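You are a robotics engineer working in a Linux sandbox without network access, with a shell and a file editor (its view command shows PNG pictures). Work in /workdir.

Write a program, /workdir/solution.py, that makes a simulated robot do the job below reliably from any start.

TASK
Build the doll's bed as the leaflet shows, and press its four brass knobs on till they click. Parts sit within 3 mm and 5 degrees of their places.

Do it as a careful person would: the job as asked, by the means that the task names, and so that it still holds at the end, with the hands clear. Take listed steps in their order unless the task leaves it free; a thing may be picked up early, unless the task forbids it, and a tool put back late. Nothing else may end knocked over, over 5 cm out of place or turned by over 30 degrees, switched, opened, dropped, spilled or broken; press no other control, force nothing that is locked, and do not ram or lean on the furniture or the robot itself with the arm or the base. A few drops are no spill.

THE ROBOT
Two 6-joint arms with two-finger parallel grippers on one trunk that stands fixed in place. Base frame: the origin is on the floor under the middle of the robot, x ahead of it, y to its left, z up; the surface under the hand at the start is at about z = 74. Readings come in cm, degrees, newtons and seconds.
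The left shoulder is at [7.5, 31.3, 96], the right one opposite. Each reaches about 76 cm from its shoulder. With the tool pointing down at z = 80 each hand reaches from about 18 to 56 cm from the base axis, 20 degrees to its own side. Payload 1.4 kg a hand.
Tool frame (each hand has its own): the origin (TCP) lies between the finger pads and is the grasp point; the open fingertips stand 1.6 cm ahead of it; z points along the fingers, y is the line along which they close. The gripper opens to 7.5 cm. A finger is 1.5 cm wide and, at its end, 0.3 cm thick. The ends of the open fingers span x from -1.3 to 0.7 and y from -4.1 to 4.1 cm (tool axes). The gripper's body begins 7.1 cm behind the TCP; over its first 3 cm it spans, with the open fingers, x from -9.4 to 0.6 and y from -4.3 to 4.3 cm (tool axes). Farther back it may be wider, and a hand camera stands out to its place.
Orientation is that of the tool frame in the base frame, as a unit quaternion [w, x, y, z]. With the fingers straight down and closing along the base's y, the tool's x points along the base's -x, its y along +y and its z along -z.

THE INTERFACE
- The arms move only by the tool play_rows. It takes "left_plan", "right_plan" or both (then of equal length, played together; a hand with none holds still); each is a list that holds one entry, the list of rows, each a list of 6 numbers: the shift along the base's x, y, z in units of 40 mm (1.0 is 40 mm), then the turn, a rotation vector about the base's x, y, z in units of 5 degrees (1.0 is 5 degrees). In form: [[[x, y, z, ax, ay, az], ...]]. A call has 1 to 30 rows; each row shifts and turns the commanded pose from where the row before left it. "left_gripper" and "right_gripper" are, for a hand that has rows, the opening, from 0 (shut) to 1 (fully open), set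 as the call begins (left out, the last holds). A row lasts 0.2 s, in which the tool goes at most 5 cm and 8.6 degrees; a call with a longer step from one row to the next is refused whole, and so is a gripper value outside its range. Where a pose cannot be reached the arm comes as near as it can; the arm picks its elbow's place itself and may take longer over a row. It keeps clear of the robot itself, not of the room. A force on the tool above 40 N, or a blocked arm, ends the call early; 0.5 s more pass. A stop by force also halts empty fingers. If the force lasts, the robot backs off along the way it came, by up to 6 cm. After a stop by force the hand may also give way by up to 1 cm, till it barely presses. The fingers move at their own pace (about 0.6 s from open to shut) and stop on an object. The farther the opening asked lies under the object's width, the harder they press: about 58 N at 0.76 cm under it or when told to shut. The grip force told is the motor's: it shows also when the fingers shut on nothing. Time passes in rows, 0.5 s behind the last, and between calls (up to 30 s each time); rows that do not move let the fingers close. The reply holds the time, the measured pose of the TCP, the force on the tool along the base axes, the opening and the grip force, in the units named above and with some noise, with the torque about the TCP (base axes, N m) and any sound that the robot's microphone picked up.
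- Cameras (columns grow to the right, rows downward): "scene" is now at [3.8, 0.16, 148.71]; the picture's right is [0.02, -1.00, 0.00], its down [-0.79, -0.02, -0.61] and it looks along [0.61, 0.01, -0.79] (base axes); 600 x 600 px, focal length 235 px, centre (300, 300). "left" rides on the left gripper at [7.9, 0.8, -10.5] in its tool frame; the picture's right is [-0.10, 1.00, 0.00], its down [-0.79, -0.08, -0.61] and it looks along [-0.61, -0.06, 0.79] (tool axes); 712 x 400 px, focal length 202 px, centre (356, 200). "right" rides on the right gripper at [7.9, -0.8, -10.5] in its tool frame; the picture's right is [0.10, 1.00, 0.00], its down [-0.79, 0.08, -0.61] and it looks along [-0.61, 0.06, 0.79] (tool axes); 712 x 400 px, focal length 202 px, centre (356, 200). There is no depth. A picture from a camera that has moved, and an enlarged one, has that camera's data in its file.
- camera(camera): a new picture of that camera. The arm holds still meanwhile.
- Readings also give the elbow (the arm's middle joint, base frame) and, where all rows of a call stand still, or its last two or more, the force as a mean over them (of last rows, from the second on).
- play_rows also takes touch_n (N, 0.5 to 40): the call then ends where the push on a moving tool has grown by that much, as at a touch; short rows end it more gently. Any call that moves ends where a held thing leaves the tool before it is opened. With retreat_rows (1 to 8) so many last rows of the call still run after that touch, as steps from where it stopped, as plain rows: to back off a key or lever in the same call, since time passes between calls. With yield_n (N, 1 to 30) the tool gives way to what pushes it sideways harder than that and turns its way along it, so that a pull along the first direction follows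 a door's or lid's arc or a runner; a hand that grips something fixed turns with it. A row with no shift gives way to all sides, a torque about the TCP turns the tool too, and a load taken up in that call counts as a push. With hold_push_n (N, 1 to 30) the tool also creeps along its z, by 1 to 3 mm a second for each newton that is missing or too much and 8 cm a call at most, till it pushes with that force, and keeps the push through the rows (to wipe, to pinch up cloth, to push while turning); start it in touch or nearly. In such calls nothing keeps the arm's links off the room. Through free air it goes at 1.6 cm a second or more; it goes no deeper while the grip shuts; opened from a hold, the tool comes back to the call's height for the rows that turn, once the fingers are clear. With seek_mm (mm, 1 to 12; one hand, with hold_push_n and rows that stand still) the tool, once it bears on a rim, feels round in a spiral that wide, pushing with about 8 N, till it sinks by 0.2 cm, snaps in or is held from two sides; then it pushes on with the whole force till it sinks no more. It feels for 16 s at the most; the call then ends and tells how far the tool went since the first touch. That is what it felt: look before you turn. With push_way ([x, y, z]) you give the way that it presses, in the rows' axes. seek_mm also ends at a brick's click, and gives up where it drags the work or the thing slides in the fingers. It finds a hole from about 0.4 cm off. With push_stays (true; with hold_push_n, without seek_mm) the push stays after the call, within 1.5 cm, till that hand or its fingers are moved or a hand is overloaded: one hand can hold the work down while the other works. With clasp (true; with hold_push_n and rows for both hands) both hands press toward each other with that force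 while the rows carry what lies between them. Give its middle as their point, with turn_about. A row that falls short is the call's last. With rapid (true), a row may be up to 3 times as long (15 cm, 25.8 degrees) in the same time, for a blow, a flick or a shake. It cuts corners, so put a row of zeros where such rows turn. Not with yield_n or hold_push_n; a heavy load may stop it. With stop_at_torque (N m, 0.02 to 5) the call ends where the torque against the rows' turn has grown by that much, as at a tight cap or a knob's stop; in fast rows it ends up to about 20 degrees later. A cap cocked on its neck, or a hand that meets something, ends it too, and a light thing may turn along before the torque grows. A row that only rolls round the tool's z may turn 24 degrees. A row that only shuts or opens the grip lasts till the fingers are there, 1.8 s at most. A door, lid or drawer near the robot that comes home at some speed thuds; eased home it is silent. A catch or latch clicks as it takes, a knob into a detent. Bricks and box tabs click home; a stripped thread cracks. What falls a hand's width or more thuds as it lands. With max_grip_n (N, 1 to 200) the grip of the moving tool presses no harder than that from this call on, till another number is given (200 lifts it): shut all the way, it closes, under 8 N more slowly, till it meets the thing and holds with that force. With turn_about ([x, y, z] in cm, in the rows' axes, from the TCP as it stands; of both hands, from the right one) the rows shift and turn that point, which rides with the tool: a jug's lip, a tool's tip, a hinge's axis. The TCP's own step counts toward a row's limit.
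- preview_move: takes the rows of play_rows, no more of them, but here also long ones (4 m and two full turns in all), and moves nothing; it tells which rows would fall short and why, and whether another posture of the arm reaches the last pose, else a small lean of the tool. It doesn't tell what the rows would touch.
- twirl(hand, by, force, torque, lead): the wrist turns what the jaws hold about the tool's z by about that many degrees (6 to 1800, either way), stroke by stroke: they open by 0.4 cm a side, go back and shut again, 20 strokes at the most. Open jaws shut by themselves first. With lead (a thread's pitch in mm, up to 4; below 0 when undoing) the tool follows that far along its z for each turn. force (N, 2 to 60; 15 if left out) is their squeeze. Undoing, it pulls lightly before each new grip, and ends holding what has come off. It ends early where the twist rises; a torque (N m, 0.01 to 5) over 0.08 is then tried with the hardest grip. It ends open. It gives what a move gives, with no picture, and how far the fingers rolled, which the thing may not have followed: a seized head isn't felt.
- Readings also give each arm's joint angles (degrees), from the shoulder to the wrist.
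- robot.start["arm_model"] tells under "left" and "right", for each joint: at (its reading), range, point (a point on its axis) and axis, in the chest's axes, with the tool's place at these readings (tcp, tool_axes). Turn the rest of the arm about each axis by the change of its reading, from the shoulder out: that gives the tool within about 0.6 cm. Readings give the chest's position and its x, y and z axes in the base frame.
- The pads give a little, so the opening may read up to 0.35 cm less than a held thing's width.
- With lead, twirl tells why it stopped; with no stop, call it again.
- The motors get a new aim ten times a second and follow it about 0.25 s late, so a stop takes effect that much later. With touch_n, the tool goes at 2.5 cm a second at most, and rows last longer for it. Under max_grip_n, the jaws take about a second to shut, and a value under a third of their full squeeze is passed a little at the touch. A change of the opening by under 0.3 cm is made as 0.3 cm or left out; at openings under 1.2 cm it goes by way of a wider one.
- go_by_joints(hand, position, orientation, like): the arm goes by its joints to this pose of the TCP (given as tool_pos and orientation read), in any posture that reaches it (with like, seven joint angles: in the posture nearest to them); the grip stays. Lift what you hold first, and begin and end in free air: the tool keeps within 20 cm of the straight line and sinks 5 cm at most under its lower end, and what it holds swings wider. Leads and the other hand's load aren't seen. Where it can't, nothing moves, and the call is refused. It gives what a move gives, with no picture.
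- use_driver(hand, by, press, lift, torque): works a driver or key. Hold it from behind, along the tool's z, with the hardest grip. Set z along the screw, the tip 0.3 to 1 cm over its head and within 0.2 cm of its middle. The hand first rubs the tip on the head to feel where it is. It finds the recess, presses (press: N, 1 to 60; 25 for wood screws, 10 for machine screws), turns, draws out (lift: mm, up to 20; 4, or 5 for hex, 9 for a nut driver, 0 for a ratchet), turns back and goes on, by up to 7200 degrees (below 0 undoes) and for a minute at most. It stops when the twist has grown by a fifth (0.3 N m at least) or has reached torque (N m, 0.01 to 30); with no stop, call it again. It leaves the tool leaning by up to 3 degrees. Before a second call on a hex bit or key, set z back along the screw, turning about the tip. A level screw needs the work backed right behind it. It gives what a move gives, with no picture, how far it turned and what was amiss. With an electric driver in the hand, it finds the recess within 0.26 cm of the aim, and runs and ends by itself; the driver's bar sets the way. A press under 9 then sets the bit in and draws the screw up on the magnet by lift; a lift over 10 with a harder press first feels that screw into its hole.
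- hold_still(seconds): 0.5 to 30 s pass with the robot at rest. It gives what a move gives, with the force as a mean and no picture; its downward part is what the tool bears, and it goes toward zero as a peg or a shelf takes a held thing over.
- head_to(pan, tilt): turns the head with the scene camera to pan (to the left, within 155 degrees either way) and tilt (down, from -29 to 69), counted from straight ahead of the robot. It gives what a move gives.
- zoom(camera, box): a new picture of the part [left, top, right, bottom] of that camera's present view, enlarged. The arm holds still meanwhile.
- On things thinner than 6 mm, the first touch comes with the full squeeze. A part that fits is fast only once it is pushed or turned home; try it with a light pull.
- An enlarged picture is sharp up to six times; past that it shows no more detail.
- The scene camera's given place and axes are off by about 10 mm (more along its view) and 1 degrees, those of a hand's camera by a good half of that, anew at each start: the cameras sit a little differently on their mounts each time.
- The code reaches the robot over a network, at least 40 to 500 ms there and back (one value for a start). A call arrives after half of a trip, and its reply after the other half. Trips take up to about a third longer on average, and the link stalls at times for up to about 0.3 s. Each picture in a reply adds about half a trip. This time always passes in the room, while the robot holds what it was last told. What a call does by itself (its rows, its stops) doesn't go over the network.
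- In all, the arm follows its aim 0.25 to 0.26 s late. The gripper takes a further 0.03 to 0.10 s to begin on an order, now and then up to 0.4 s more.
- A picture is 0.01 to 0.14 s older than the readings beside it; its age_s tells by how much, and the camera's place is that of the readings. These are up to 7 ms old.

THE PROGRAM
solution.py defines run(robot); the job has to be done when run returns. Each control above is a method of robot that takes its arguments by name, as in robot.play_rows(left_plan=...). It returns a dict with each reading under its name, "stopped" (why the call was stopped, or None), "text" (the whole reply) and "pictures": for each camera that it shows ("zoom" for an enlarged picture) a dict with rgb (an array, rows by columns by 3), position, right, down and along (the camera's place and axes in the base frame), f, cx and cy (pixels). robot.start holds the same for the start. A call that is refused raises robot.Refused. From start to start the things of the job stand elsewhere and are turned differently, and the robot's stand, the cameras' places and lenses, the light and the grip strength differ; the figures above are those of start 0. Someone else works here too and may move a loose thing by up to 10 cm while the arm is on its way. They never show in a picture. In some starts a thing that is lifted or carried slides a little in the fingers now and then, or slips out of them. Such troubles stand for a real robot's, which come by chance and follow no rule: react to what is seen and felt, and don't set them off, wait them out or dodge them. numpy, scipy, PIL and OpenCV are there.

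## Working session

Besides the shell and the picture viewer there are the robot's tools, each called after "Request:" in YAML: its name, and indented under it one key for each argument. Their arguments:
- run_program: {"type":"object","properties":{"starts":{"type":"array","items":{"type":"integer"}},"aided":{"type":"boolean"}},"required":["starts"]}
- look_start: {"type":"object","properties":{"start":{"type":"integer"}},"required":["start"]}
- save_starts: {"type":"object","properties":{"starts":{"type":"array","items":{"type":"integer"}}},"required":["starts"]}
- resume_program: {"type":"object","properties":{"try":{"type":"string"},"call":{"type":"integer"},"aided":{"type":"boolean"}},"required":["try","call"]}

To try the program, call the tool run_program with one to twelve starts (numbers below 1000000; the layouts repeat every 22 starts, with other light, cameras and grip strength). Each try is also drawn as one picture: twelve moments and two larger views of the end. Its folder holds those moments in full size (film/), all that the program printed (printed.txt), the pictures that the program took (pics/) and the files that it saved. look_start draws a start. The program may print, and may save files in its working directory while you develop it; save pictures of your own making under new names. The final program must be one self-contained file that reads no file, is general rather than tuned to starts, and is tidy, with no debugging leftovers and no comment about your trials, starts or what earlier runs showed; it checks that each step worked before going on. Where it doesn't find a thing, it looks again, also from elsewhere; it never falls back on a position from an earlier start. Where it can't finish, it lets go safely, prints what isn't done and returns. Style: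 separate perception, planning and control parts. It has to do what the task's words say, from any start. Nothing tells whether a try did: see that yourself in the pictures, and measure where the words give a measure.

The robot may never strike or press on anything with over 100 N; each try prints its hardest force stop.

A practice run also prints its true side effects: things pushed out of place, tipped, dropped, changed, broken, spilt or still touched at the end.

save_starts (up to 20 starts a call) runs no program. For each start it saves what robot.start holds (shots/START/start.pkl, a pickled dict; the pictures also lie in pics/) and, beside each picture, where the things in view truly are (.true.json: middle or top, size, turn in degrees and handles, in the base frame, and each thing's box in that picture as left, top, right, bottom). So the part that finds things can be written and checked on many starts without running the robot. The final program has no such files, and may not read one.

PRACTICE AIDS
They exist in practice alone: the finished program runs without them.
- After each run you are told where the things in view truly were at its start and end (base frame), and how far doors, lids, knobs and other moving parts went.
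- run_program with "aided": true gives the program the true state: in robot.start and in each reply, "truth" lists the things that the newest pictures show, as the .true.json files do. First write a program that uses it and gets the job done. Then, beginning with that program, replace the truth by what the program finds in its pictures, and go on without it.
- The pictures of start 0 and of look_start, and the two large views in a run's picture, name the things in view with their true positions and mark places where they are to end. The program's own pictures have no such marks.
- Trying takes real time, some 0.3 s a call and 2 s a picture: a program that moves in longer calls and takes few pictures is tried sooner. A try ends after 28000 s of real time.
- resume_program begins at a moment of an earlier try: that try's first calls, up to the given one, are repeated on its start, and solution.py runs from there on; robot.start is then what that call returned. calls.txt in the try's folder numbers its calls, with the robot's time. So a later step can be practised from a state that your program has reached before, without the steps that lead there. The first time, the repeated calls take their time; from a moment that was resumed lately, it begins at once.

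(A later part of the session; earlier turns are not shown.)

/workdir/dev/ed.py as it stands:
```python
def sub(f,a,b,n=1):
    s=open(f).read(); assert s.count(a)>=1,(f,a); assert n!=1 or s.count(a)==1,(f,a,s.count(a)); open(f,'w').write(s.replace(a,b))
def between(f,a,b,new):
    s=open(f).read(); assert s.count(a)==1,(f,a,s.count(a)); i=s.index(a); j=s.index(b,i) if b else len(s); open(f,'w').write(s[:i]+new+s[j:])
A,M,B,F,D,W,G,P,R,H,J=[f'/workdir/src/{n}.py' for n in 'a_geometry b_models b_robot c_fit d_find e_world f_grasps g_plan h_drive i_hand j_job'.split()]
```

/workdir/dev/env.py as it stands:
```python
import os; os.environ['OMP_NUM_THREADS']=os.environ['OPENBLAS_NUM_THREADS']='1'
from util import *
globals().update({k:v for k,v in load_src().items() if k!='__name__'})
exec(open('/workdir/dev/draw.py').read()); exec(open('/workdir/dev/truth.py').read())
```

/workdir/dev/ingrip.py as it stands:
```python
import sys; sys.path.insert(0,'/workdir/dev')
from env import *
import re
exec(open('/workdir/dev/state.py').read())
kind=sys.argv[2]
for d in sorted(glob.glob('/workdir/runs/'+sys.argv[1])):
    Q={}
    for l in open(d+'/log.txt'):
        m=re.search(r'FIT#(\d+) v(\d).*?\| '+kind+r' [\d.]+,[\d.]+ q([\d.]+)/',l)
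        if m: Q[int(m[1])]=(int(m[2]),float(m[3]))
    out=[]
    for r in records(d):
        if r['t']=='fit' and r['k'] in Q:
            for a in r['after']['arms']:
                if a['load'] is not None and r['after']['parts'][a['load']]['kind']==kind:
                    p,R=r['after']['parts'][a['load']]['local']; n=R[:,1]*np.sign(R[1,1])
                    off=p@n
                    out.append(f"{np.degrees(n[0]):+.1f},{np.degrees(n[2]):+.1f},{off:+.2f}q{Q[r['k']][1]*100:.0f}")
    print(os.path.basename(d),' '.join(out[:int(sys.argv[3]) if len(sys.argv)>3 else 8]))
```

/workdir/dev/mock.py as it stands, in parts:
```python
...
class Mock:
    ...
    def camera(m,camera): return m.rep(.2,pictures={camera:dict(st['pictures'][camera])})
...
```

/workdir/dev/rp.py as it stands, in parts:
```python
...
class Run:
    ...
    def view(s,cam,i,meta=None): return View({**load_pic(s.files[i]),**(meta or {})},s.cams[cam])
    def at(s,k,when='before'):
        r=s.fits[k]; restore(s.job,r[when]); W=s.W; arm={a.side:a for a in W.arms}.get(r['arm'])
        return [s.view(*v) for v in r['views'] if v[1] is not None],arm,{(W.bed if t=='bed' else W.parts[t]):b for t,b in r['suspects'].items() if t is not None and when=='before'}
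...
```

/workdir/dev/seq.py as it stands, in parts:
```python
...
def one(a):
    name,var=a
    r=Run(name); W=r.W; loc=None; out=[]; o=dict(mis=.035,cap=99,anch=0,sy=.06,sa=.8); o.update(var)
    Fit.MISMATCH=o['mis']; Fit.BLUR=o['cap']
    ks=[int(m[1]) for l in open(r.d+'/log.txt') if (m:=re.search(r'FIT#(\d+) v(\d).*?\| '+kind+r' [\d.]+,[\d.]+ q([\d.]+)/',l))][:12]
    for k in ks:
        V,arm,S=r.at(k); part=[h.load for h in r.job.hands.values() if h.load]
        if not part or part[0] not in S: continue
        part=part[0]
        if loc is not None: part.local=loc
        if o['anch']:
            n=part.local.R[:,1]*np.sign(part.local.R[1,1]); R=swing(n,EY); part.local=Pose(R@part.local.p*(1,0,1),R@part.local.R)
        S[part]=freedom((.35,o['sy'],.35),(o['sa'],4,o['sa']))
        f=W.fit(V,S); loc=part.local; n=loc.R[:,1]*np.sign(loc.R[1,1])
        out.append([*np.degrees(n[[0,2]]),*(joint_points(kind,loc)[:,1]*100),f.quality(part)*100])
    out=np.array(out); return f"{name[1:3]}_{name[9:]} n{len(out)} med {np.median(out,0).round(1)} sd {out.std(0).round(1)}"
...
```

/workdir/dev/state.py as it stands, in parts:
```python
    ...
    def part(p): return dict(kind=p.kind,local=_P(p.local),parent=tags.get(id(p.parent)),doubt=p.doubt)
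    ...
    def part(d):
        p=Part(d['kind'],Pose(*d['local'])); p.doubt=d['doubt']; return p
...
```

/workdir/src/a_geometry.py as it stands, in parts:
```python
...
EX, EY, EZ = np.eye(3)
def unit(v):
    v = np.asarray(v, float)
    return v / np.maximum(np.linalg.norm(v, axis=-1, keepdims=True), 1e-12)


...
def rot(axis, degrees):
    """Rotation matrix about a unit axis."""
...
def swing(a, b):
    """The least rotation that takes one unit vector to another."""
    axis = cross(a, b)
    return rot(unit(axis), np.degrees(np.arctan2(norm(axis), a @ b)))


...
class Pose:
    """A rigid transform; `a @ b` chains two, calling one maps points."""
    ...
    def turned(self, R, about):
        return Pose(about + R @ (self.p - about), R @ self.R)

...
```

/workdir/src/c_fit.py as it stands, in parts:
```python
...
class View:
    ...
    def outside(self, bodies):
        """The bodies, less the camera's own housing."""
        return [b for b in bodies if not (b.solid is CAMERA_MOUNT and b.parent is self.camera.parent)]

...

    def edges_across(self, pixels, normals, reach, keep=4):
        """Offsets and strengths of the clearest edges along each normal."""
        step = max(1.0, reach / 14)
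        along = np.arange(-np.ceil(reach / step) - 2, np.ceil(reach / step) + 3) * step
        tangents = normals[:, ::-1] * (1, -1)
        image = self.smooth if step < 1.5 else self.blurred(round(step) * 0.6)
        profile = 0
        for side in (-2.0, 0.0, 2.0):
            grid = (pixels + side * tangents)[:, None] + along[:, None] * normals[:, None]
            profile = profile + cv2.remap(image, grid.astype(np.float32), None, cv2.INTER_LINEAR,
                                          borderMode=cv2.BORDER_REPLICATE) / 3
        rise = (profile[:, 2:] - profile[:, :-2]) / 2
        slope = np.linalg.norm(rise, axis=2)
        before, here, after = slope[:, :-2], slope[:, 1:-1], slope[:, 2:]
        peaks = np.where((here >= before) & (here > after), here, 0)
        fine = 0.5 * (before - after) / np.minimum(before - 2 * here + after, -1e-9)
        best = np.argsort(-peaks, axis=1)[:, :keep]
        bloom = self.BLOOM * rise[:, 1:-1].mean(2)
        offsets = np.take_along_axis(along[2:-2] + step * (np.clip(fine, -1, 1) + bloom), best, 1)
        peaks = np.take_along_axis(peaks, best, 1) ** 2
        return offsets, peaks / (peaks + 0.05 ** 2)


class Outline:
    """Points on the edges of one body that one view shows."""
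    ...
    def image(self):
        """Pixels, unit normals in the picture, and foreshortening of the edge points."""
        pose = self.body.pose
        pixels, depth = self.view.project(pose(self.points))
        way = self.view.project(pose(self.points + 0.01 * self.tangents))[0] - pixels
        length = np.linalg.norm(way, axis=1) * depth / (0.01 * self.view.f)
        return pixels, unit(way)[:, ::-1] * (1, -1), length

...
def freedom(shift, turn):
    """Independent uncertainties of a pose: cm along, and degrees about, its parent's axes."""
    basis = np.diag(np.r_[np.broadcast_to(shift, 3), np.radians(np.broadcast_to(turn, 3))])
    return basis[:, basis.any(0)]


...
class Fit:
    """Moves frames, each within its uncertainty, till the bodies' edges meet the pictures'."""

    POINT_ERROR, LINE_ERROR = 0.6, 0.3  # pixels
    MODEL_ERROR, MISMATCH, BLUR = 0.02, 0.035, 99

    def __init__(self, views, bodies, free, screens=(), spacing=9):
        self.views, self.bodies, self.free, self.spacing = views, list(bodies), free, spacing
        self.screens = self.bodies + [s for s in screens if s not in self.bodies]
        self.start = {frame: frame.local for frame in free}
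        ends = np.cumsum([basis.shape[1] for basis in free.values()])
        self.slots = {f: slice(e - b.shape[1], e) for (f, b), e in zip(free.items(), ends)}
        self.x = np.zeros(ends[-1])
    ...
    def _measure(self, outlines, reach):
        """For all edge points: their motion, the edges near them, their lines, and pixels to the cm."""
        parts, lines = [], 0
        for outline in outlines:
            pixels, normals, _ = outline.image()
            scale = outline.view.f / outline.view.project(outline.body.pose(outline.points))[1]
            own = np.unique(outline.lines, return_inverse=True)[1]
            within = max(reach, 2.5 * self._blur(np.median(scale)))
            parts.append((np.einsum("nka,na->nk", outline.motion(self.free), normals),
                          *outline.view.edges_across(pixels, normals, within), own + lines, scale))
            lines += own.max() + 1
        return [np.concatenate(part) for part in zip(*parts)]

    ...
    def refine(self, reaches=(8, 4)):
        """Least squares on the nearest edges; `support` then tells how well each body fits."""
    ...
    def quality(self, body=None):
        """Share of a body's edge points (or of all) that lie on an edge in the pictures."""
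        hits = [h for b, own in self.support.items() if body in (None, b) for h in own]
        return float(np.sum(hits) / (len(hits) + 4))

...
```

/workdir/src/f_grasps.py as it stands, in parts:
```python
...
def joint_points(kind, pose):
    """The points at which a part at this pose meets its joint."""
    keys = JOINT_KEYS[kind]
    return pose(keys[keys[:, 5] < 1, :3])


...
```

```bash
cd /workdir; python dev/ingrip.py '022_start1[48]' 'tall panel' 14; cat > /tmp/t4.py <<'E'
import sys; sys.path.insert(0,'/workdir/dev')
from rp import *
r=Run('025_start61'); W=r.W
def desc(loc):
    n=loc.R[:,1]*np.sign(loc.R[1,1]); return f"{np.degrees(n[0]):+.1f},{np.degrees(n[2]):+.1f},{loc.p@n:+.2f} j{joint_points('tall panel',loc)[:,1].round(2)}"
for k in (118,119,120,125):
    V,arm,S=r.at(k,'after'); part=r.job.hands[arm].load
    n=part.local.R[:,1]*np.sign(part.local.R[1,1]); R=swing(n,EY); nom=Pose(R@part.local.p*(1,0,1),R@part.local.R)
    print(k,'recorded',desc(part.local))
    for reaches in ((7,4,3),(3,2)):
      for cap in (99,1.5):
        Fit.BLUR=cap; res=[]
        for yaw in (-1.5,0,1.5):
            part.local=nom.turned(rot(nom.R[:,2],yaw),arm.camera.local.p)
            f=Fit(V,[part],{part:freedom((.35,.06,.35),(.8,4,.8))},W.things+W.screens).refine(reaches)
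            res.append(f'{desc(part.local)} q{f.quality():.2f}')
        print('  ',reaches,cap,' | '.join(res))
E
python /tmp/t4.py
```

```text
022_start14 +0.6,+0.0,+0.07q59 +1.1,-1.0,+0.05q90 +1.7,+0.2,+0.18q82 +1.5,+0.2,+0.16q82 +1.5,+0.2,+0.16q82 +1.5,+0.2,+0.17q82 +0.9,-0.5,+0.01q92 +1.0,+0.1,+0.10q80 +1.1,+0.1,+0.11q82 +1.5,+0.2,+0.16q82 +0.7,+0.0,+0.05q83 +0.5,-0.0,+0.01q84 +0.7,-0.1,-0.00q86 +1.1,-0.2,+0.04q89
022_start18 +0.5,-0.1,+0.02q87 +0.5,-0.2,-0.02q89 +0.5,-0.4,-0.03q90 +0.4,-0.3,-0.04q91 +0.4,-0.3,-0.04q89 +0.5,-0.3,-0.03q89 +0.5,-0.3,-0.02q90 +0.5,-0.4,-0.03q90 +0.5,-0.4,-0.03q90
118 recorded -0.5,-0.3,-0.09 j[0.   0.01]
   (7, 4, 3) 99 -2.7,-0.1,-0.46 j[-0.26  0.07] q0.63 | +1.3,-0.8,+0.01 j[ 0.13 -0.25] q0.67 | +0.8,-2.0,+0.25 j[0.69 0.09] q0.90
   (7, 4, 3) 1.5 -2.4,+0.5,-0.40 j[-0.38  0.06] q0.56 | -0.8,-0.3,-0.12 j[0.01 0.03] q0.69 | +0.7,-2.1,+0.23 j[0.7 0.1] q0.90
   (3, 2) 99 -2.6,+0.3,-0.44 j[-0.36  0.06] q0.58 | +0.5,-0.5,-0.05 j[ 0.04 -0.15] q0.62 | +0.8,-2.0,+0.24 j[0.69 0.09] q0.90
   (3, 2) 1.5 +0.4,+0.9,-0.16 j[-0.4  -0.24] q0.58 | -0.9,-0.5,-0.14 j[0.02 0.03] q0.67 | +0.7,-2.1,+0.24 j[0.7 0.1] q0.89
119 recorded -0.2,+1.8,+0.04 j[-0.37  0.07]
   (7, 4, 3) 99 -2.7,+0.4,-0.41 j[-0.34  0.1 ] q0.66 | -0.3,+1.7,+0.04 j[-0.35  0.09] q0.75 | +0.9,-2.0,+0.26 j[0.68 0.09] q0.89
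   (7, 4, 3) 1.5 -1.3,+0.6,-0.25 j[-0.3   0.01] q0.58 | -0.5,+1.0,-0.00 j[-0.22  0.09] q0.78 | +0.7,-2.1,+0.24 j[0.69 0.1 ] q0.87
   (3, 2) 99 -1.5,+1.9,-0.28 j[-0.65 -0.  ] q0.52 | +1.2,+0.9,+0.12 j[-0.17 -0.11] q0.79 | +0.9,-2.0,+0.25 j[0.68 0.09] q0.89
   (3, 2) 1.5 -0.7,+1.8,-0.23 j[-0.63 -0.1 ] q0.48 | -0.6,-0.4,-0.10 j[0.02 0.01] q0.69 | +0.8,-2.1,+0.24 j[0.69 0.1 ] q0.87
120 recorded +1.0,-0.3,+0.05 j[ 0.07 -0.14]
   (7, 4, 3) 99 +0.4,+1.5,-0.00 j[-0.39 -0.08] q0.67 | +1.7,-0.3,+0.10 j[ 0.07 -0.23] q0.63 | +0.8,-2.0,+0.25 j[0.69 0.1 ] q0.89
   (7, 4, 3) 1.5 +1.0,+1.5,+0.05 j[-0.38 -0.15] q0.64 | -0.6,-0.3,-0.10 j[0.02 0.02] q0.68 | +0.7,-2.1,+0.23 j[0.7  0.11] q0.88
   (3, 2) 99 -0.7,+1.1,-0.26 j[-0.48 -0.14] q0.55 | +1.9,+0.1,+0.18 j[ 0.05 -0.17] q0.66 | +0.8,-2.0,+0.24 j[0.69 0.1 ] q0.88
   (3, 2) 1.5 -0.2,+1.3,-0.22 j[-0.51 -0.19] q0.52 | -0.4,-0.4,-0.08 j[0.03 0.  ] q0.68 | +0.7,-2.1,+0.23 j[0.7  0.11] q0.87
125 recorded +1.2,-0.3,+0.04 j[ 0.04 -0.19]
   (7, 4, 3) 99 -1.3,+0.9,-0.20 j[-0.33  0.05] q0.60 | +1.6,-0.8,+0.07 j[ 0.16 -0.23] q0.68 | +0.9,-2.0,+0.25 j[0.69 0.09] q0.89
   (7, 4, 3) 1.5 -0.6,+1.2,-0.11 j[-0.35  0.  ] q0.64 | -0.6,-0.4,-0.10 j[0.02 0.01] q0.69 | +0.5,-1.6,+0.18 j[0.55 0.09] q0.88
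   (3, 2) 99 +0.1,+2.2,-0.22 j[-0.76 -0.24] q0.55 | +0.9,+0.2,+0.06 j[-0.05 -0.12] q0.65 | +0.8,-2.1,+0.24 j[0.69 0.09] q0.89
   (3, 2) 1.5 -0.7,+2.0,-0.28 j[-0.72 -0.16] q0.50 | -0.7,-0.4,-0.11 j[0.02 0.01] q0.69 | +0.7,-2.1,+0.23 j[0.7 0.1] q0.88
```

```bash
cd /workdir; python - <<'E'
import sys; sys.path.insert(0,'dev')
from ed import *
sub('dev/seq.py',"part.local=Pose(R@part.local.p*(1,0,1),R@part.local.R)","part.local=Pose(R@part.local.p*(1,0,1),R@part.local.R)\n            s=np.sign(arm.camera.local.p[1])*o.get('bias',0); part.local=Pose((0,-.015*s,0),swing(EY,unit(np.array([.007*s,1,-.0045*s]))))@part.local")
sub('dev/seq.py',"[:12]","[:8]"); sub('dev/seq.py',"Pool(8)","Pool(2)")
E
time python dev/seq.py 'tall panel' 025_start61,025_start50,022_start14,025_start46,025_start45 '[dict(anch=1,sy=.025,sa=.25),dict(anch=1,sy=.025,sa=.25,bias=1),dict(anch=1,sy=.02,sa=.15,bias=1)]'
```

```text
{'anch': 1, 'sy': 0.025, 'sa': 0.25}
25_61 n8 med [-0.8 -0.4  2.7  4.2 76.8] sd [ 0.2  0.8 12.7  2.9  3.7]
25_50 n8 med [-0.2  0.3 -7.4  2.1 88. ] sd [0.3 0.2 4.9 4.  2.3]
22_14 n8 med [  0.8  -0.6  11.  -12.7  91.4] sd [ 0.7  0.3  8.   6.3 12.5]
25_46 n5 med [-0.6  0.2 -3.5 11.1 91.9] sd [0.1 0.1 2.4 1.1 0.5]
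25_45 n5 med [ 0.5 -0.2  4.  -9.9 91.1] sd [0.  0.  0.6 0.4 0.5]
{'anch': 1, 'sy': 0.025, 'sa': 0.25, 'bias': 1}
25_61 n8 med [-0.2 -0.2  2.6  1.8 75. ] sd [ 0.3  0.6 11.2  5.6  6.9]
25_50 n8 med [-0.1  0.3 -6.5  2.1 89.5] sd [0.3 0.2 4.8 4.8 3.4]
22_14 n8 med [ 0.6 -1.1 23.1 -9.8 83.3] sd [0.9 0.4 9.2 8.5 9.1]
25_46 n5 med [-0.7  0.3 -6.4 12.8 91.7] sd [0.1 0.  0.9 1.2 0.8]
25_45 n5 med [ 0.5 -0.2  4.  -9.7 91.1] sd [0.  0.  0.6 0.4 0.4]
{'anch': 1, 'sy': 0.02, 'sa': 0.15, 'bias': 1}
25_61 n8 med [-0.3 -0.1  2.1  1.2 76.4] sd [0.6 0.5 9.  6.7 6.2]
25_50 n8 med [-0.1  0.3 -5.8  2.  90.9] sd [0.5 0.  1.  5.8 3.9]
22_14 n8 med [ 0.8 -1.  22.3 -9.7 90.4] sd [0.6 0.4 9.7 6.3 9.1]
25_46 n5 med [-0.7  0.3 -7.1 11.2 92. ] sd [0.1 0.  1.3 1.1 0.6]
25_45 n5 med [ 0.5 -0.2  3.4 -9.  91.1] sd [0.  0.  0.5 0.4 0.4]
real	1m21.607s
user	2m32.632s
sys	0m0.511s
```

```bash
cd /workdir; cat > /tmp/t5.py <<'E'
import sys; sys.path.insert(0,'/workdir/dev')
from rp import *
r=Run('025_start61'); W=r.W; ims=[]
for k in (118,124):
    V,arm,S=r.at(k,'after'); part=r.job.hands[arm].load; v=V[-1]
    im=cv2.resize(v.rgb[:,300:480],None,fx=3,fy=3,interpolation=cv2.INTER_CUBIC); ims.append(im.copy())
    o=Outline(v,part,v.outside(W.screens+W.things),6); px,n,_=o.image()
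    for p,l in zip(px,o.lines): cv2.circle(im,tuple(((p-(300,0)+.5)*3).astype(int)),2,(255,0,0) if l==49 else (0,255,255) if l in(4,7) else (0,0,255),-1)
    ims.append(im)
from PIL import Image; Image.fromarray(np.hstack(ims)).save('/tmp/l.png')
E
python /tmp/t5.py
```

```text
(no output)
```

View /tmp/l.png

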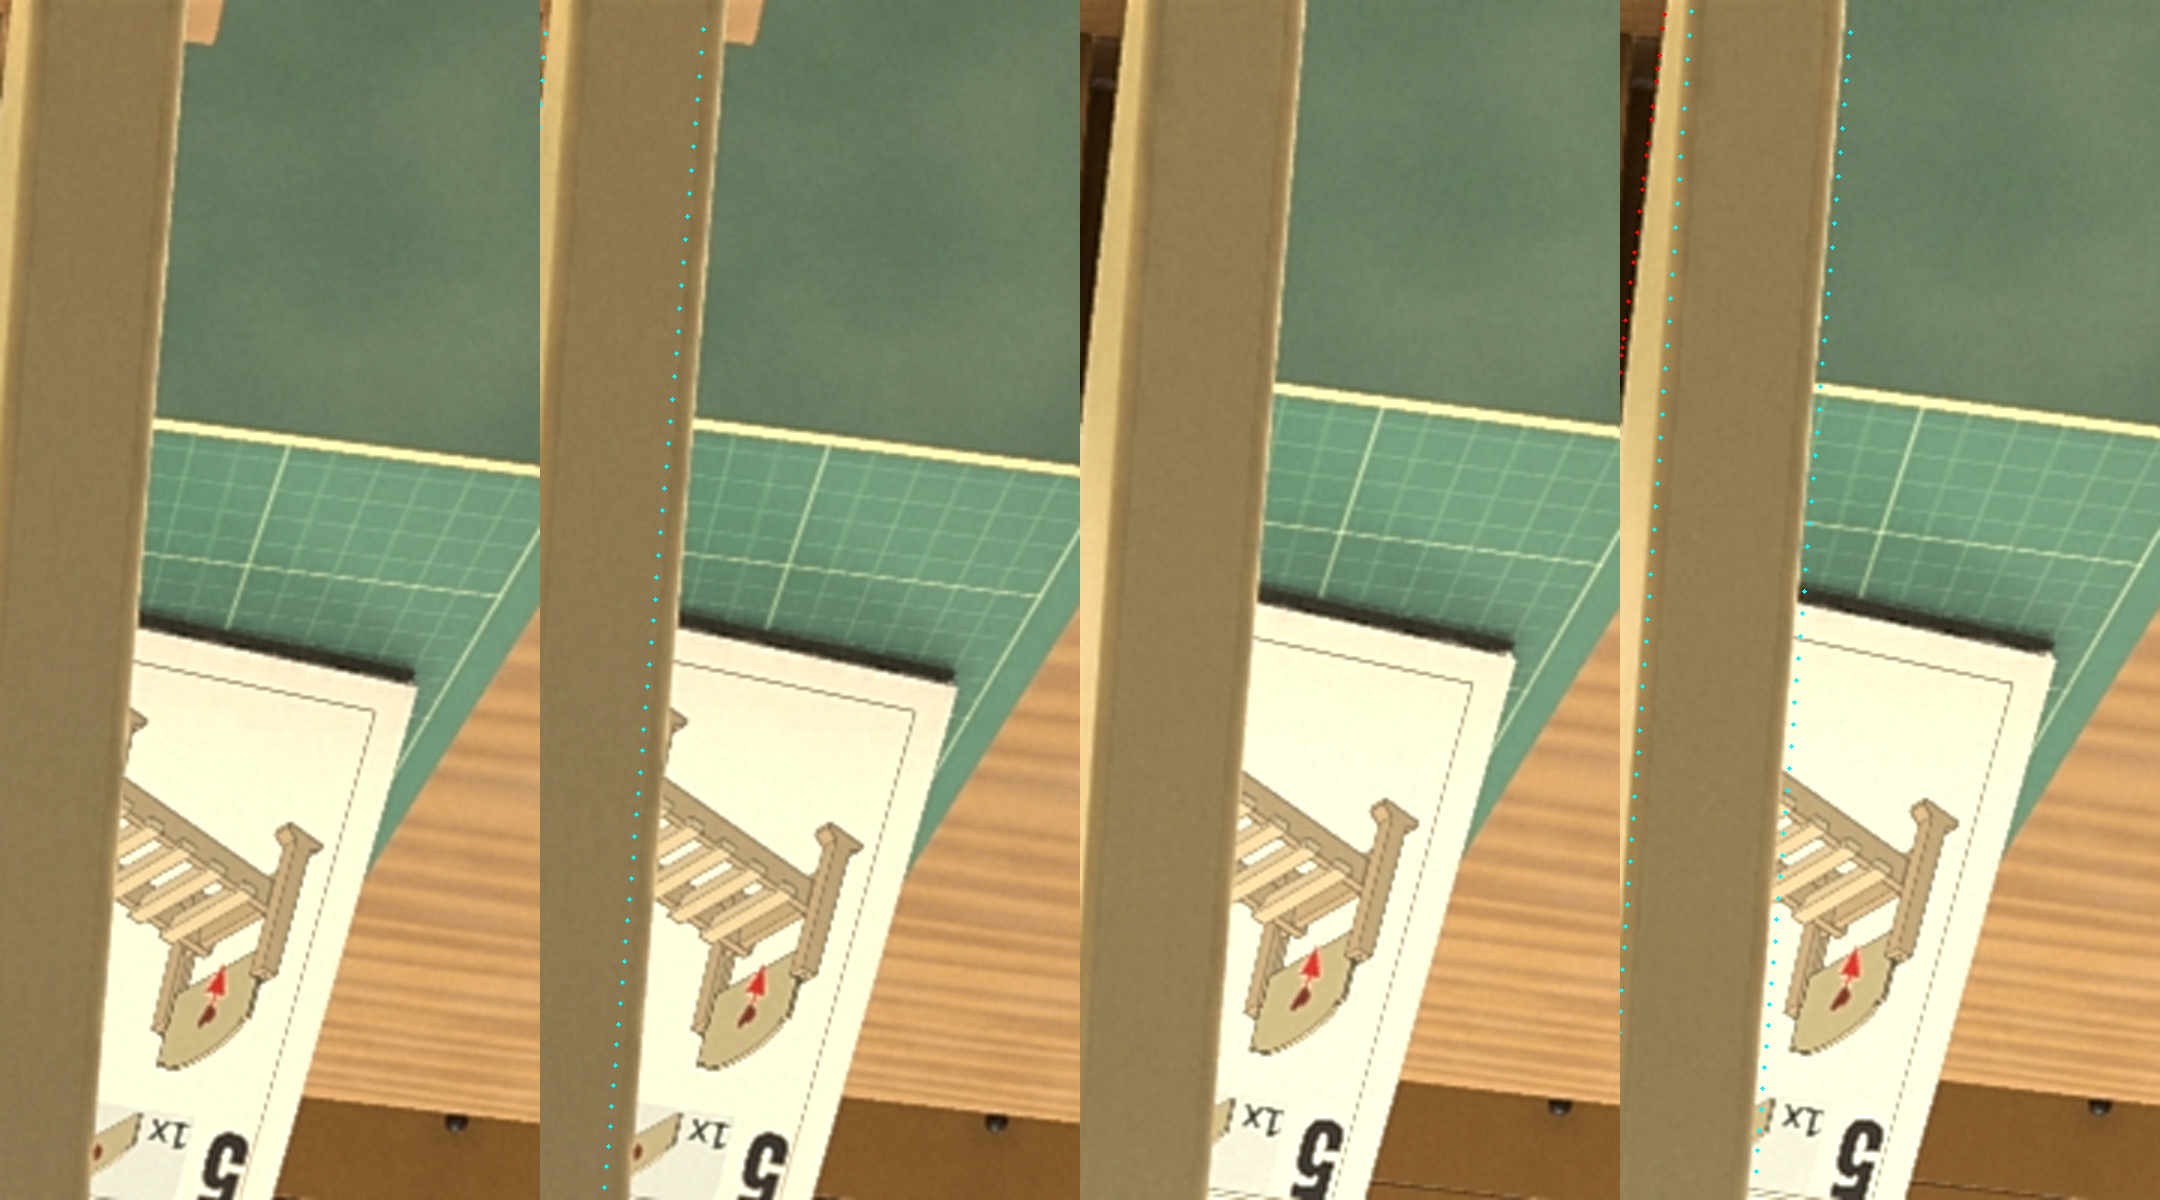

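```bash
cd /workdir; python - <<'E'
import sys; sys.path.insert(0,'dev')
from ed import *
sub(F,"def edges_across(self, pixels, normals, reach, keep=4):","def edges_across(self, pixels, normals, reach, grain=1.0, keep=4):")
sub(F,"step = max(1.0, reach / 14)","step = max(1.0, reach / 14, grain)")
sub(F,"outline.view.edges_across(pixels, normals, within)","outline.view.edges_across(pixels, normals, within, self.GRAIN * np.median(scale))")
sub(F,"MODEL_ERROR, MISMATCH, BLUR = 0.02, 0.035, 99","MODEL_ERROR, MISMATCH, BLUR, GRAIN = 0.02, 0.035, 99, 0")
sub('dev/seq.py',"Fit.BLUR=o['cap']","Fit.BLUR=o['cap']; Fit.GRAIN=o.get('grain',0)")
E
time python dev/seq.py 'tall panel' 025_start61,025_start50,022_start14,022_start12,025_start46,025_start45 '[dict(grain=.035),dict(grain=.05),dict(anch=1,sy=.04,sa=.45,grain=.035),dict(anch=1,sy=.04,sa=.45,grain=.05)]'
```

```text
{'grain': 0.035}
25_61 n8 med [-0.1  0.1 -0.1  4.9 82.9] sd [ 0.3  0.5 11.2  6.4  6.5]
25_50 n8 med [-0.   0.2 -3.8  0.3 87.8] sd [0.1 0.  1.  0.8 1.3]
22_14 n8 med [  0.8  -1.   20.5 -13.8  90.2] sd [0.5 0.3 6.6 4.9 8.2]
22_12 n8 med [ 0.3 -0.1 -0.7 -8.  89.5] sd [ 0.1  0.   1.6  2.6 10. ]
25_46 n5 med [-0.7  0.2 -3.2 13.7 90.3] sd [0.1 0.1 3.3 1.1 0.9]
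25_45 n5 med [ 0.5 -0.4  9.1 -8.  88.7] sd [0.1 0.1 2.2 0.6 0.7]
{'grain': 0.05}
25_61 n8 med [ 0.   0.1  0.3  3.2 80. ] sd [0.3 0.3 4.8 6.7 6.6]
25_50 n8 med [-0.2  0.1 -1.2  2.4 87.4] sd [0.8 0.1 4.7 8.2 5.7]
22_14 n8 med [  0.8  -1.   18.8 -14.3  88.4] sd [0.3 0.2 4.8 2.8 8.4]
22_12 n8 med [ 0.3 -1.4 20.7 -7.2 47.5] sd [ 0.5  1.2 36.5  7.2  7.4]
25_46 n5 med [ -0.8   0.4 -11.7  13.7  89.5] sd [0.2 0.  1.  2.8 1.9]
25_45 n5 med [ 0.5 -0.4  9.4 -8.  87.8] sd [0.1 0.1 2.9 0.7 0.4]
{'anch': 1, 'sy': 0.04, 'sa': 0.45, 'grain': 0.035}
25_61 n8 med [-0.1  0.2 -0.3  5.5 82.7] sd [ 0.4  0.5 12.1  4.2  4.9]
25_50 n8 med [-0.   0.2 -4.1  0.3 87.4] sd [0.1 0.  1.  0.7 1.2]
22_14 n8 med [  0.8  -1.   22.  -12.9  85.9] sd [ 1.1  0.3  7.6 11.2 10.7]
22_12 n8 med [ 0.2 -0.2 -0.5 -7.2 89.1] sd [ 0.1  0.   1.4  2.5 10. ]
25_46 n5 med [-0.7  0.2 -4.3 13.5 90.3] sd [0.1 0.1 3.  1.1 0.8]
25_45 n5 med [ 0.5 -0.4  8.9 -8.  88.9] sd [0.1 0.1 2.  0.7 0.6]
{'anch': 1, 'sy': 0.04, 'sa': 0.45, 'grain': 0.05}
25_61 n8 med [-0.1  0.2 -0.7  4.8 80.7] sd [0.7 0.5 7.4 3.6 3.2]
25_50 n8 med [ 0.1  0.1 -2.   0.3 86.2] sd [0.7 0.1 4.1 7.1 4.9]
22_14 n8 med [  0.9  -1.   19.9 -14.9  87.9] sd [0.3 0.1 1.2 3.5 7.7]
22_12 n8 med [ 0.1 -0.2 -0.3 -7.7 84.1] sd [ 0.2  0.1  2.4  4.  10.8]
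25_46 n5 med [-0.7  0.2 -4.1 12.9 89.1] sd [0.1 0.2 5.4 0.6 0.7]
25_45 n5 med [ 0.5 -0.4  9.  -8.1 87.9] sd [0.1 0.1 2.8 0.7 0.4]
real	2m3.770s
user	3m59.638s
sys	0m0.617s
```

```bash
cd /workdir && ls && wc -l src/*.py && cat dev/cfg.json && ls runs | tail -5
```

```text
bak
dev
pics
runs
shots
solution.py
src
start0
   264 src/a_geometry.py
   115 src/b_models.py
   213 src/b_robot.py
   317 src/c_fit.py
   297 src/d_find.py
   307 src/e_world.py
   254 src/f_grasps.py
   434 src/g_plan.py
   174 src/h_drive.py
   410 src/i_hand.py
   249 src/j_job.py
  3034 total
{"setbacks":5,"limit":2300}
025_start53
025_start57
025_start58
025_start61
025_start63
```

```bash
cd /workdir && cat src/c_fit.py
```

```text
# ======================================================================================
# Perception: fitting models to the edges in pictures
# ======================================================================================

class View:
    """A picture with the frame of its camera (x right, y down, z along)."""

    BINS = 8
    BLOOM = 0.7  # pixels by which the bright side of an edge grows, for its slope in the log picture

    def __init__(self, picture, camera):
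        self.rgb = np.ascontiguousarray(picture["rgb"])
        self.camera = camera
        self.f = float(picture["f"])
        self.centre = np.array([picture["cx"], picture["cy"]], float) - 0.5
        self.size = np.array(self.rgb.shape[1::-1])
        self.log = np.log(self.rgb.astype(np.float32) + 24)
        self.smooth = cv2.GaussianBlur(self.log, (0, 0), 0.9)
        self._edge_maps, self._blurred = {}, {}

    def project(self, points):
        """Pixels and depths of points."""
        local = self.camera.pose.inv(points)
        depth = local[..., 2]
        return self.centre + self.f * local[..., :2] / np.maximum(depth, 0.1)[..., None], depth

    def shows(self, points, border=2):
        pixels, depth = self.project(points)
        return (depth > 1) & np.all((pixels > border) & (pixels < self.size - 1 - border), -1)

    def rays(self, pixels):
        flat = (np.asarray(pixels, float) - self.centre) / self.f
        return np.concatenate([flat, np.ones_like(flat[..., :1])], -1) @ self.camera.pose.R.T

    def on_level(self, pixels, z):
        rays, eye = self.rays(pixels), self.camera.pose.p
        return eye + rays * ((z - eye[2]) / rays[..., 2:])

    def blurred(self, sigma):
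        if sigma not in self._blurred:
            self._blurred[sigma] = cv2.GaussianBlur(self.log, (0, 0), sigma)
        return self._blurred[sigma]

    def outside(self, bodies):
        """The bodies, less the camera's own housing."""
        return [b for b in bodies if not (b.solid is CAMERA_MOUNT and b.parent is self.camera.parent)]

    def cover(self, bodies):
        """Mask of the pixels that these bodies take up."""
        mask = np.zeros(self.rgb.shape[:2], np.uint8)
        for body in self.outside(bodies):
            for low, high in body.solid.bulk:
                corners = body.pose(box(*np.c_[low, high].ravel()))
                depth = self.project(corners)[1] - 1
                a, b = np.nonzero((depth[:, None] > 0) & (depth <= 0))
                cuts = corners[a] + (corners[b] - corners[a]) * (depth[a] / (depth[a] - depth[b]))[:, None]
                if depth.max() > 0:
                    pixels = self.project(np.vstack([corners[depth > 0], cuts]))[0]
                    cv2.fillConvexPoly(mask, cv2.convexHull(pixels.astype(np.int32)), 1)
        return mask

    def edge_map(self, shrink):
        """Edge strength for each direction of the normal, in a shrunken picture."""
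        if shrink not in self._edge_maps:
            small = cv2.resize(self.smooth, None, fx=1 / shrink, fy=1 / shrink,
                               interpolation=cv2.INTER_AREA)
            gx, gy = (cv2.Sobel(small, cv2.CV_32F, a, 1 - a, scale=1 / 8) for a in (1, 0))
            total = np.ones((1, 3), np.float32)
            xx, yy, xy = (cv2.transform(a * b, total) for a, b in ((gx, gx), (gy, gy), (gx, gy)))
            power = np.sqrt(xx + yy) + 1e-6
            strength = power / (power + 0.09)
            c, s = (xx - yy) / power ** 2, 2 * xy / power ** 2
            maps = []
            for angle in np.arange(self.BINS) * 2 * np.pi / self.BINS:
                match = np.maximum(c * np.float32(np.cos(angle)) + s * np.float32(np.sin(angle)), 0)
                maps.append(np.pad(cv2.GaussianBlur(strength * match ** 2, (0, 0), 0.8), 1))
            self._edge_maps[shrink] = np.array(maps)
        return self._edge_maps[shrink]

    def edges_across(self, pixels, normals, reach, grain=1.0, keep=4):
        """Offsets and strengths of the clearest edges along each normal."""
        step = max(1.0, reach / 14, grain)
        along = np.arange(-np.ceil(reach / step) - 2, np.ceil(reach / step) + 3) * step
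        tangents = normals[:, ::-1] * (1, -1)
        image = self.smooth if step < 1.5 else self.blurred(round(step) * 0.6)
        profile = 0
        for side in (-2.0, 0.0, 2.0):
            grid = (pixels + side * tangents)[:, None] + along[:, None] * normals[:, None]
            profile = profile + cv2.remap(image, grid.astype(np.float32), None, cv2.INTER_LINEAR,
                                          borderMode=cv2.BORDER_REPLICATE) / 3
        rise = (profile[:, 2:] - profile[:, :-2]) / 2
        slope = np.linalg.norm(rise, axis=2)
        before, here, after = slope[:, :-2], slope[:, 1:-1], slope[:, 2:]
        peaks = np.where((here >= before) & (here > after), here, 0)
        fine = 0.5 * (before - after) / np.minimum(before - 2 * here + after, -1e-9)
        best = np.argsort(-peaks, axis=1)[:, :keep]
        bloom = self.BLOOM * rise[:, 1:-1].mean(2)
        offsets = np.take_along_axis(along[2:-2] + step * (np.clip(fine, -1, 1) + bloom), best, 1)
        peaks = np.take_along_axis(peaks, best, 1) ** 2
        return offsets, peaks / (peaks + 0.05 ** 2)


class Outline:
    """Points on the edges of one body that one view shows."""

    def __init__(self, view, body, others, spacing):
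        self.view, self.body = view, body
        solid, pose, eye = body.solid, body.pose, view.camera.pose.p
        sight = pose.inv(eye) - solid.points
        face_a, face_b = (np.sum(sight * n, 1) > 0 for n in (solid.normals_a, solid.normals_b))
        index = np.flatnonzero((face_a ^ face_b) | (solid.sharp & face_a))
        index = index[view.shows(pose(solid.points[index]), 3)]
        self.points, self.tangents, self.lines = (a[index] for a in (solid.points, solid.tangents, solid.lines))
        pixels, normals, length = self.image()
        direction = np.round(np.arctan2(normals[:, 1], normals[:, 0]) / np.pi * 6) % 6
        cell = np.floor(pixels / spacing)
        key = ((cell[:, 0] * 1000 + cell[:, 1]) * 6 + direction) * 64 + self.lines % 64
        index = np.unique(key, return_index=True)[1]
        index = index[length[index] > 0.2]
        for other in others:
            if len(index):
                into = other.pose.inv
                grow = -0.015 if other is body else other.solid.veil
                index = index[~other.solid.hides((into @ pose)(self.points[index]), into(eye), grow)]
        self.points, self.tangents, self.lines = (a[index] for a in (self.points, self.tangents, self.lines))

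    def image(self):
        """Pixels, unit normals in the picture, and foreshortening of the edge points."""
        pose = self.body.pose
        pixels, depth = self.view.project(pose(self.points))
        way = self.view.project(pose(self.points + 0.01 * self.tangents))[0] - pixels
        length = np.linalg.norm(way, axis=1) * depth / (0.01 * self.view.f)
        return pixels, unit(way)[:, ::-1] * (1, -1), length

    def motion(self, free):
        """Pixel motion of each point for a unit step of each unknown."""
        points, camera = self.body.pose(self.points), self.view.camera.pose
        local = camera.inv(points)
        columns = []
        for frame, basis in free.items():
            sign = self.body.rides_on(frame) - self.view.camera.rides_on(frame)
            axes = np.eye(3) if frame.parent is None else frame.parent.pose.R
            shift, turn = (axes @ basis[:3]).T, (axes @ basis[3:]).T
            columns.append(sign * (shift + cross(turn[None], (points - frame.pose.p)[:, None])))
        move = np.concatenate(columns, 1) @ camera.R
        flat = local[:, None, :2] / local[:, None, 2:]
        return (move[..., :2] - flat * move[..., 2:]) * (self.view.f / local[:, 2, None, None])


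def freedom(shift, turn):
    """Independent uncertainties of a pose: cm along, and degrees about, its parent's axes."""
    basis = np.diag(np.r_[np.broadcast_to(shift, 3), np.radians(np.broadcast_to(turn, 3))])
    return basis[:, basis.any(0)]


def on_table(shift, turn):
    return freedom((shift, shift, 0), (0, 0, turn))


class Fit:
    """Moves frames, each within its uncertainty, till the bodies' edges meet the pictures'."""

    POINT_ERROR, LINE_ERROR = 0.6, 0.3  # pixels
    MODEL_ERROR, MISMATCH, BLUR, GRAIN = 0.02, 0.035, 99, 0

    def __init__(self, views, bodies, free, screens=(), spacing=9):
        self.views, self.bodies, self.free, self.spacing = views, list(bodies), free, spacing
        self.screens = self.bodies + [s for s in screens if s not in self.bodies]
        self.start = {frame: frame.local for frame in free}
        ends = np.cumsum([basis.shape[1] for basis in free.values()])
        self.slots = {f: slice(e - b.shape[1], e) for (f, b), e in zip(free.items(), ends)}
        self.x = np.zeros(ends[-1])
        self.covariance = np.eye(ends[-1])
        self.support = {}

    def set(self, x):
        self.x = x
        for frame, basis in self.free.items():
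            twist, start = basis @ x[self.slots[frame]], self.start[frame]
            frame.local = Pose(start.p + twist[:3], rot_vec(twist[3:]) @ start.R)

    def search_for(self, frame, bodies, views=None):
        """Coarse search for one of the frames alone, by some of the bodies."""
        frame.local = self.start[frame]
        alone = Fit(views or self.views, bodies, {frame: self.free[frame]}, self.screens, self.spacing)
        alone.search(tries=300 * len(alone.x))
        self.x[self.slots[frame]] = alone.x

    def undo(self):
        self.set(np.zeros_like(self.x))

    def outlines(self, spacing):
        centres = np.array([s.pose(s.solid.centre) for s in self.screens])
        radii = np.array([s.solid.radius + s.solid.veil for s in self.screens])
        found = []
        for view in self.views:
            rays = centres - view.camera.pose.p
            away = np.linalg.norm(rays, axis=1)
            spread = np.where(away > radii, np.arcsin(np.minimum(radii / away, 1)), np.pi)
            frame = unit(view.rays([(0, 0), view.size / 2, view.size]))
            field = np.arccos(frame @ frame[1] - 1e-9).max()
            for i, body in enumerate(self.bodies):
                if np.arccos(unit(rays[i]) @ frame[1] * 0.999999) < field + spread[i]:
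                    apart = np.arccos(unit(rays) @ unit(rays[i]) * 0.999999)
                    before = (apart < spread + spread[i]) & (away - radii < away[i] + radii[i])
                    others = view.outside(self.screens[k] for k in np.flatnonzero(before))
                    found.append(Outline(view, body, others, spacing))
        return [outline for outline in found if len(outline.points) > 2]

    def search(self, tries=2500, most=260):
        """Coarse search for the best overlay within the uncertainties; returns its score."""
        random = np.random.default_rng(0)
        outlines = self.outlines(self.spacing)
        if not outlines:
            return 0.0
        sets = []
        for outline in outlines:
            pixels, normals, _ = outline.image()
            pick = random.permutation(len(pixels))[:max(25, most // len(outlines))]
            angle = np.arctan2(normals[pick, 1], normals[pick, 0])
            bins = np.round(angle / np.pi * View.BINS).astype(int) % View.BINS
            sets.append((outline.view, pixels[pick], bins, outline.motion(self.free)[pick]))
        count = sum(len(pixels) for _, pixels, _, _ in sets)
        spread = sum(np.einsum("nka,nla->kl", m, m) for *_, m in sets) / count
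        power, axes = np.linalg.eigh(spread)
        reach = np.sqrt(np.maximum(power, 1e-9))
        blur = max(1.5, reach.max() / 3.5)
        steps = (random.normal(size=(tries, len(reach))) * 1.2 * reach / np.hypot(reach, blur)) @ axes.T
        while True:
            score = -0.004 * np.sum((self.x + steps) ** 2, 1)
            for view, pixels, bins, motion in sets:
                own = np.sqrt(np.mean(np.sum(motion ** 2, (1, 2))) / reach.dot(reach))
                shrink = int(2 ** np.clip(np.round(np.log2(blur * own / 1.3 + 1e-9)), 0, 4))
                maps = view.edge_map(shrink)
                spots = [np.clip((pixels[:, a] + steps @ motion[..., a].T + 0.5) / shrink + 1,
                                 0, maps.shape[2 - a] - 1).astype(np.int32) for a in (0, 1)]
                score = score + maps[bins, spots[1], spots[0]].sum(1) / count
            order = np.argsort(-score)
            if blur <= 1.5:
                self.set(self.x + steps[order[0]])
                return float(score[order[0]])
            wander = np.minimum(1.0 * blur / reach, 0.8)
            blur = max(1.5, blur / 1.6)
            parents = steps[order[(random.random(tries // 2) ** 2 * tries / 25).astype(int)]]
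            steps = np.vstack([steps[order[:20]],
                               parents + (random.normal(size=parents.shape) * wander) @ axes.T])

    def _blur(self, scale):
        """By how many pixels an edge may miss its model and still count."""
        return np.hypot(0.6, np.minimum(self.MISMATCH * scale, self.BLUR))

    def _measure(self, outlines, reach):
        """For all edge points: their motion, the edges near them, their lines, and pixels to the cm."""
        parts, lines = [], 0
        for outline in outlines:
            pixels, normals, _ = outline.image()
            scale = outline.view.f / outline.view.project(outline.body.pose(outline.points))[1]
            own = np.unique(outline.lines, return_inverse=True)[1]
            within = max(reach, 2.5 * self._blur(np.median(scale)))
            parts.append((np.einsum("nka,na->nk", outline.motion(self.free), normals),
                          *outline.view.edges_across(pixels, normals, within, self.GRAIN * np.median(scale)), own + lines, scale))
            lines += own.max() + 1
        return [np.concatenate(part) for part in zip(*parts)]

    def _solve(self, rows, offsets, like, lines, scale):
        """The least-squares step and its normal matrix; the points of a line share one error."""
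        share = like.sum(1) + 1e-9
        rows = np.c_[rows, np.sum(like * offsets, 1) / share]
        weight = share / self.POINT_ERROR ** 2
        common = np.hypot(self.LINE_ERROR, self.MODEL_ERROR * scale)
        by_line = sparse.csr_matrix((weight * common, (lines, np.arange(len(lines)))))
        sums = by_line @ rows
        normal = rows.T @ (rows * weight[:, None]) - sums.T @ (sums / (1 + by_line @ common)[:, None])
        pull, normal = normal[:-1, -1] - self.x, normal[:-1, :-1] + np.eye(len(self.x))
        return np.linalg.solve(normal, pull), normal

    def refine(self, reaches=(8, 4)):
        """Least squares on the nearest edges; `support` then tells how well each body fits."""
        self.support = {}
        for reach in reaches:
            outlines = self.outlines(self.spacing)
            if not outlines:
                return self
            rows, offsets, strength, lines, scale = self._measure(outlines, reach)
            step, blur = np.zeros_like(self.x), self._blur(scale)[:, None]
            for width in np.geomspace(reach / 2, reach / 8, 6):
                miss = offsets - (rows @ step)[:, None]
                like = strength * np.exp(-0.5 * miss ** 2 / (width ** 2 + blur ** 2))
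                like /= like.sum(1, keepdims=True) + 0.25
                step, normal = self._solve(rows, offsets, like, lines, scale)
            self.set(self.x + step)
        self.covariance = np.linalg.inv(normal)
        hits = np.split(like.sum(1) / 0.8, np.cumsum([len(o.points) for o in outlines])[:-1])
        for outline, hit in zip(outlines, hits):
            self.support.setdefault(outline.body, []).extend(hit)
        return self

    def refine_best(self, starts, reaches):
        """Refines from each of several starts and keeps the best result; the earlier one wins a near tie."""
        results = []
        for k, x in enumerate(starts):
            self.set(x)
            self.refine(reaches)
            results.append((self.quality() - 0.001 * k, self.x, self.covariance, self.support))
        _, x, self.covariance, self.support = max(results, key=first)
        self.set(x)
        return self

    def quality(self, body=None):
        """Share of a body's edge points (or of all) that lie on an edge in the pictures."""
        hits = [h for b, own in self.support.items() if body in (None, b) for h in own]
        return float(np.sum(hits) / (len(hits) + 4))

    def seen(self, body):
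        return len(self.support.get(body, ()))
```

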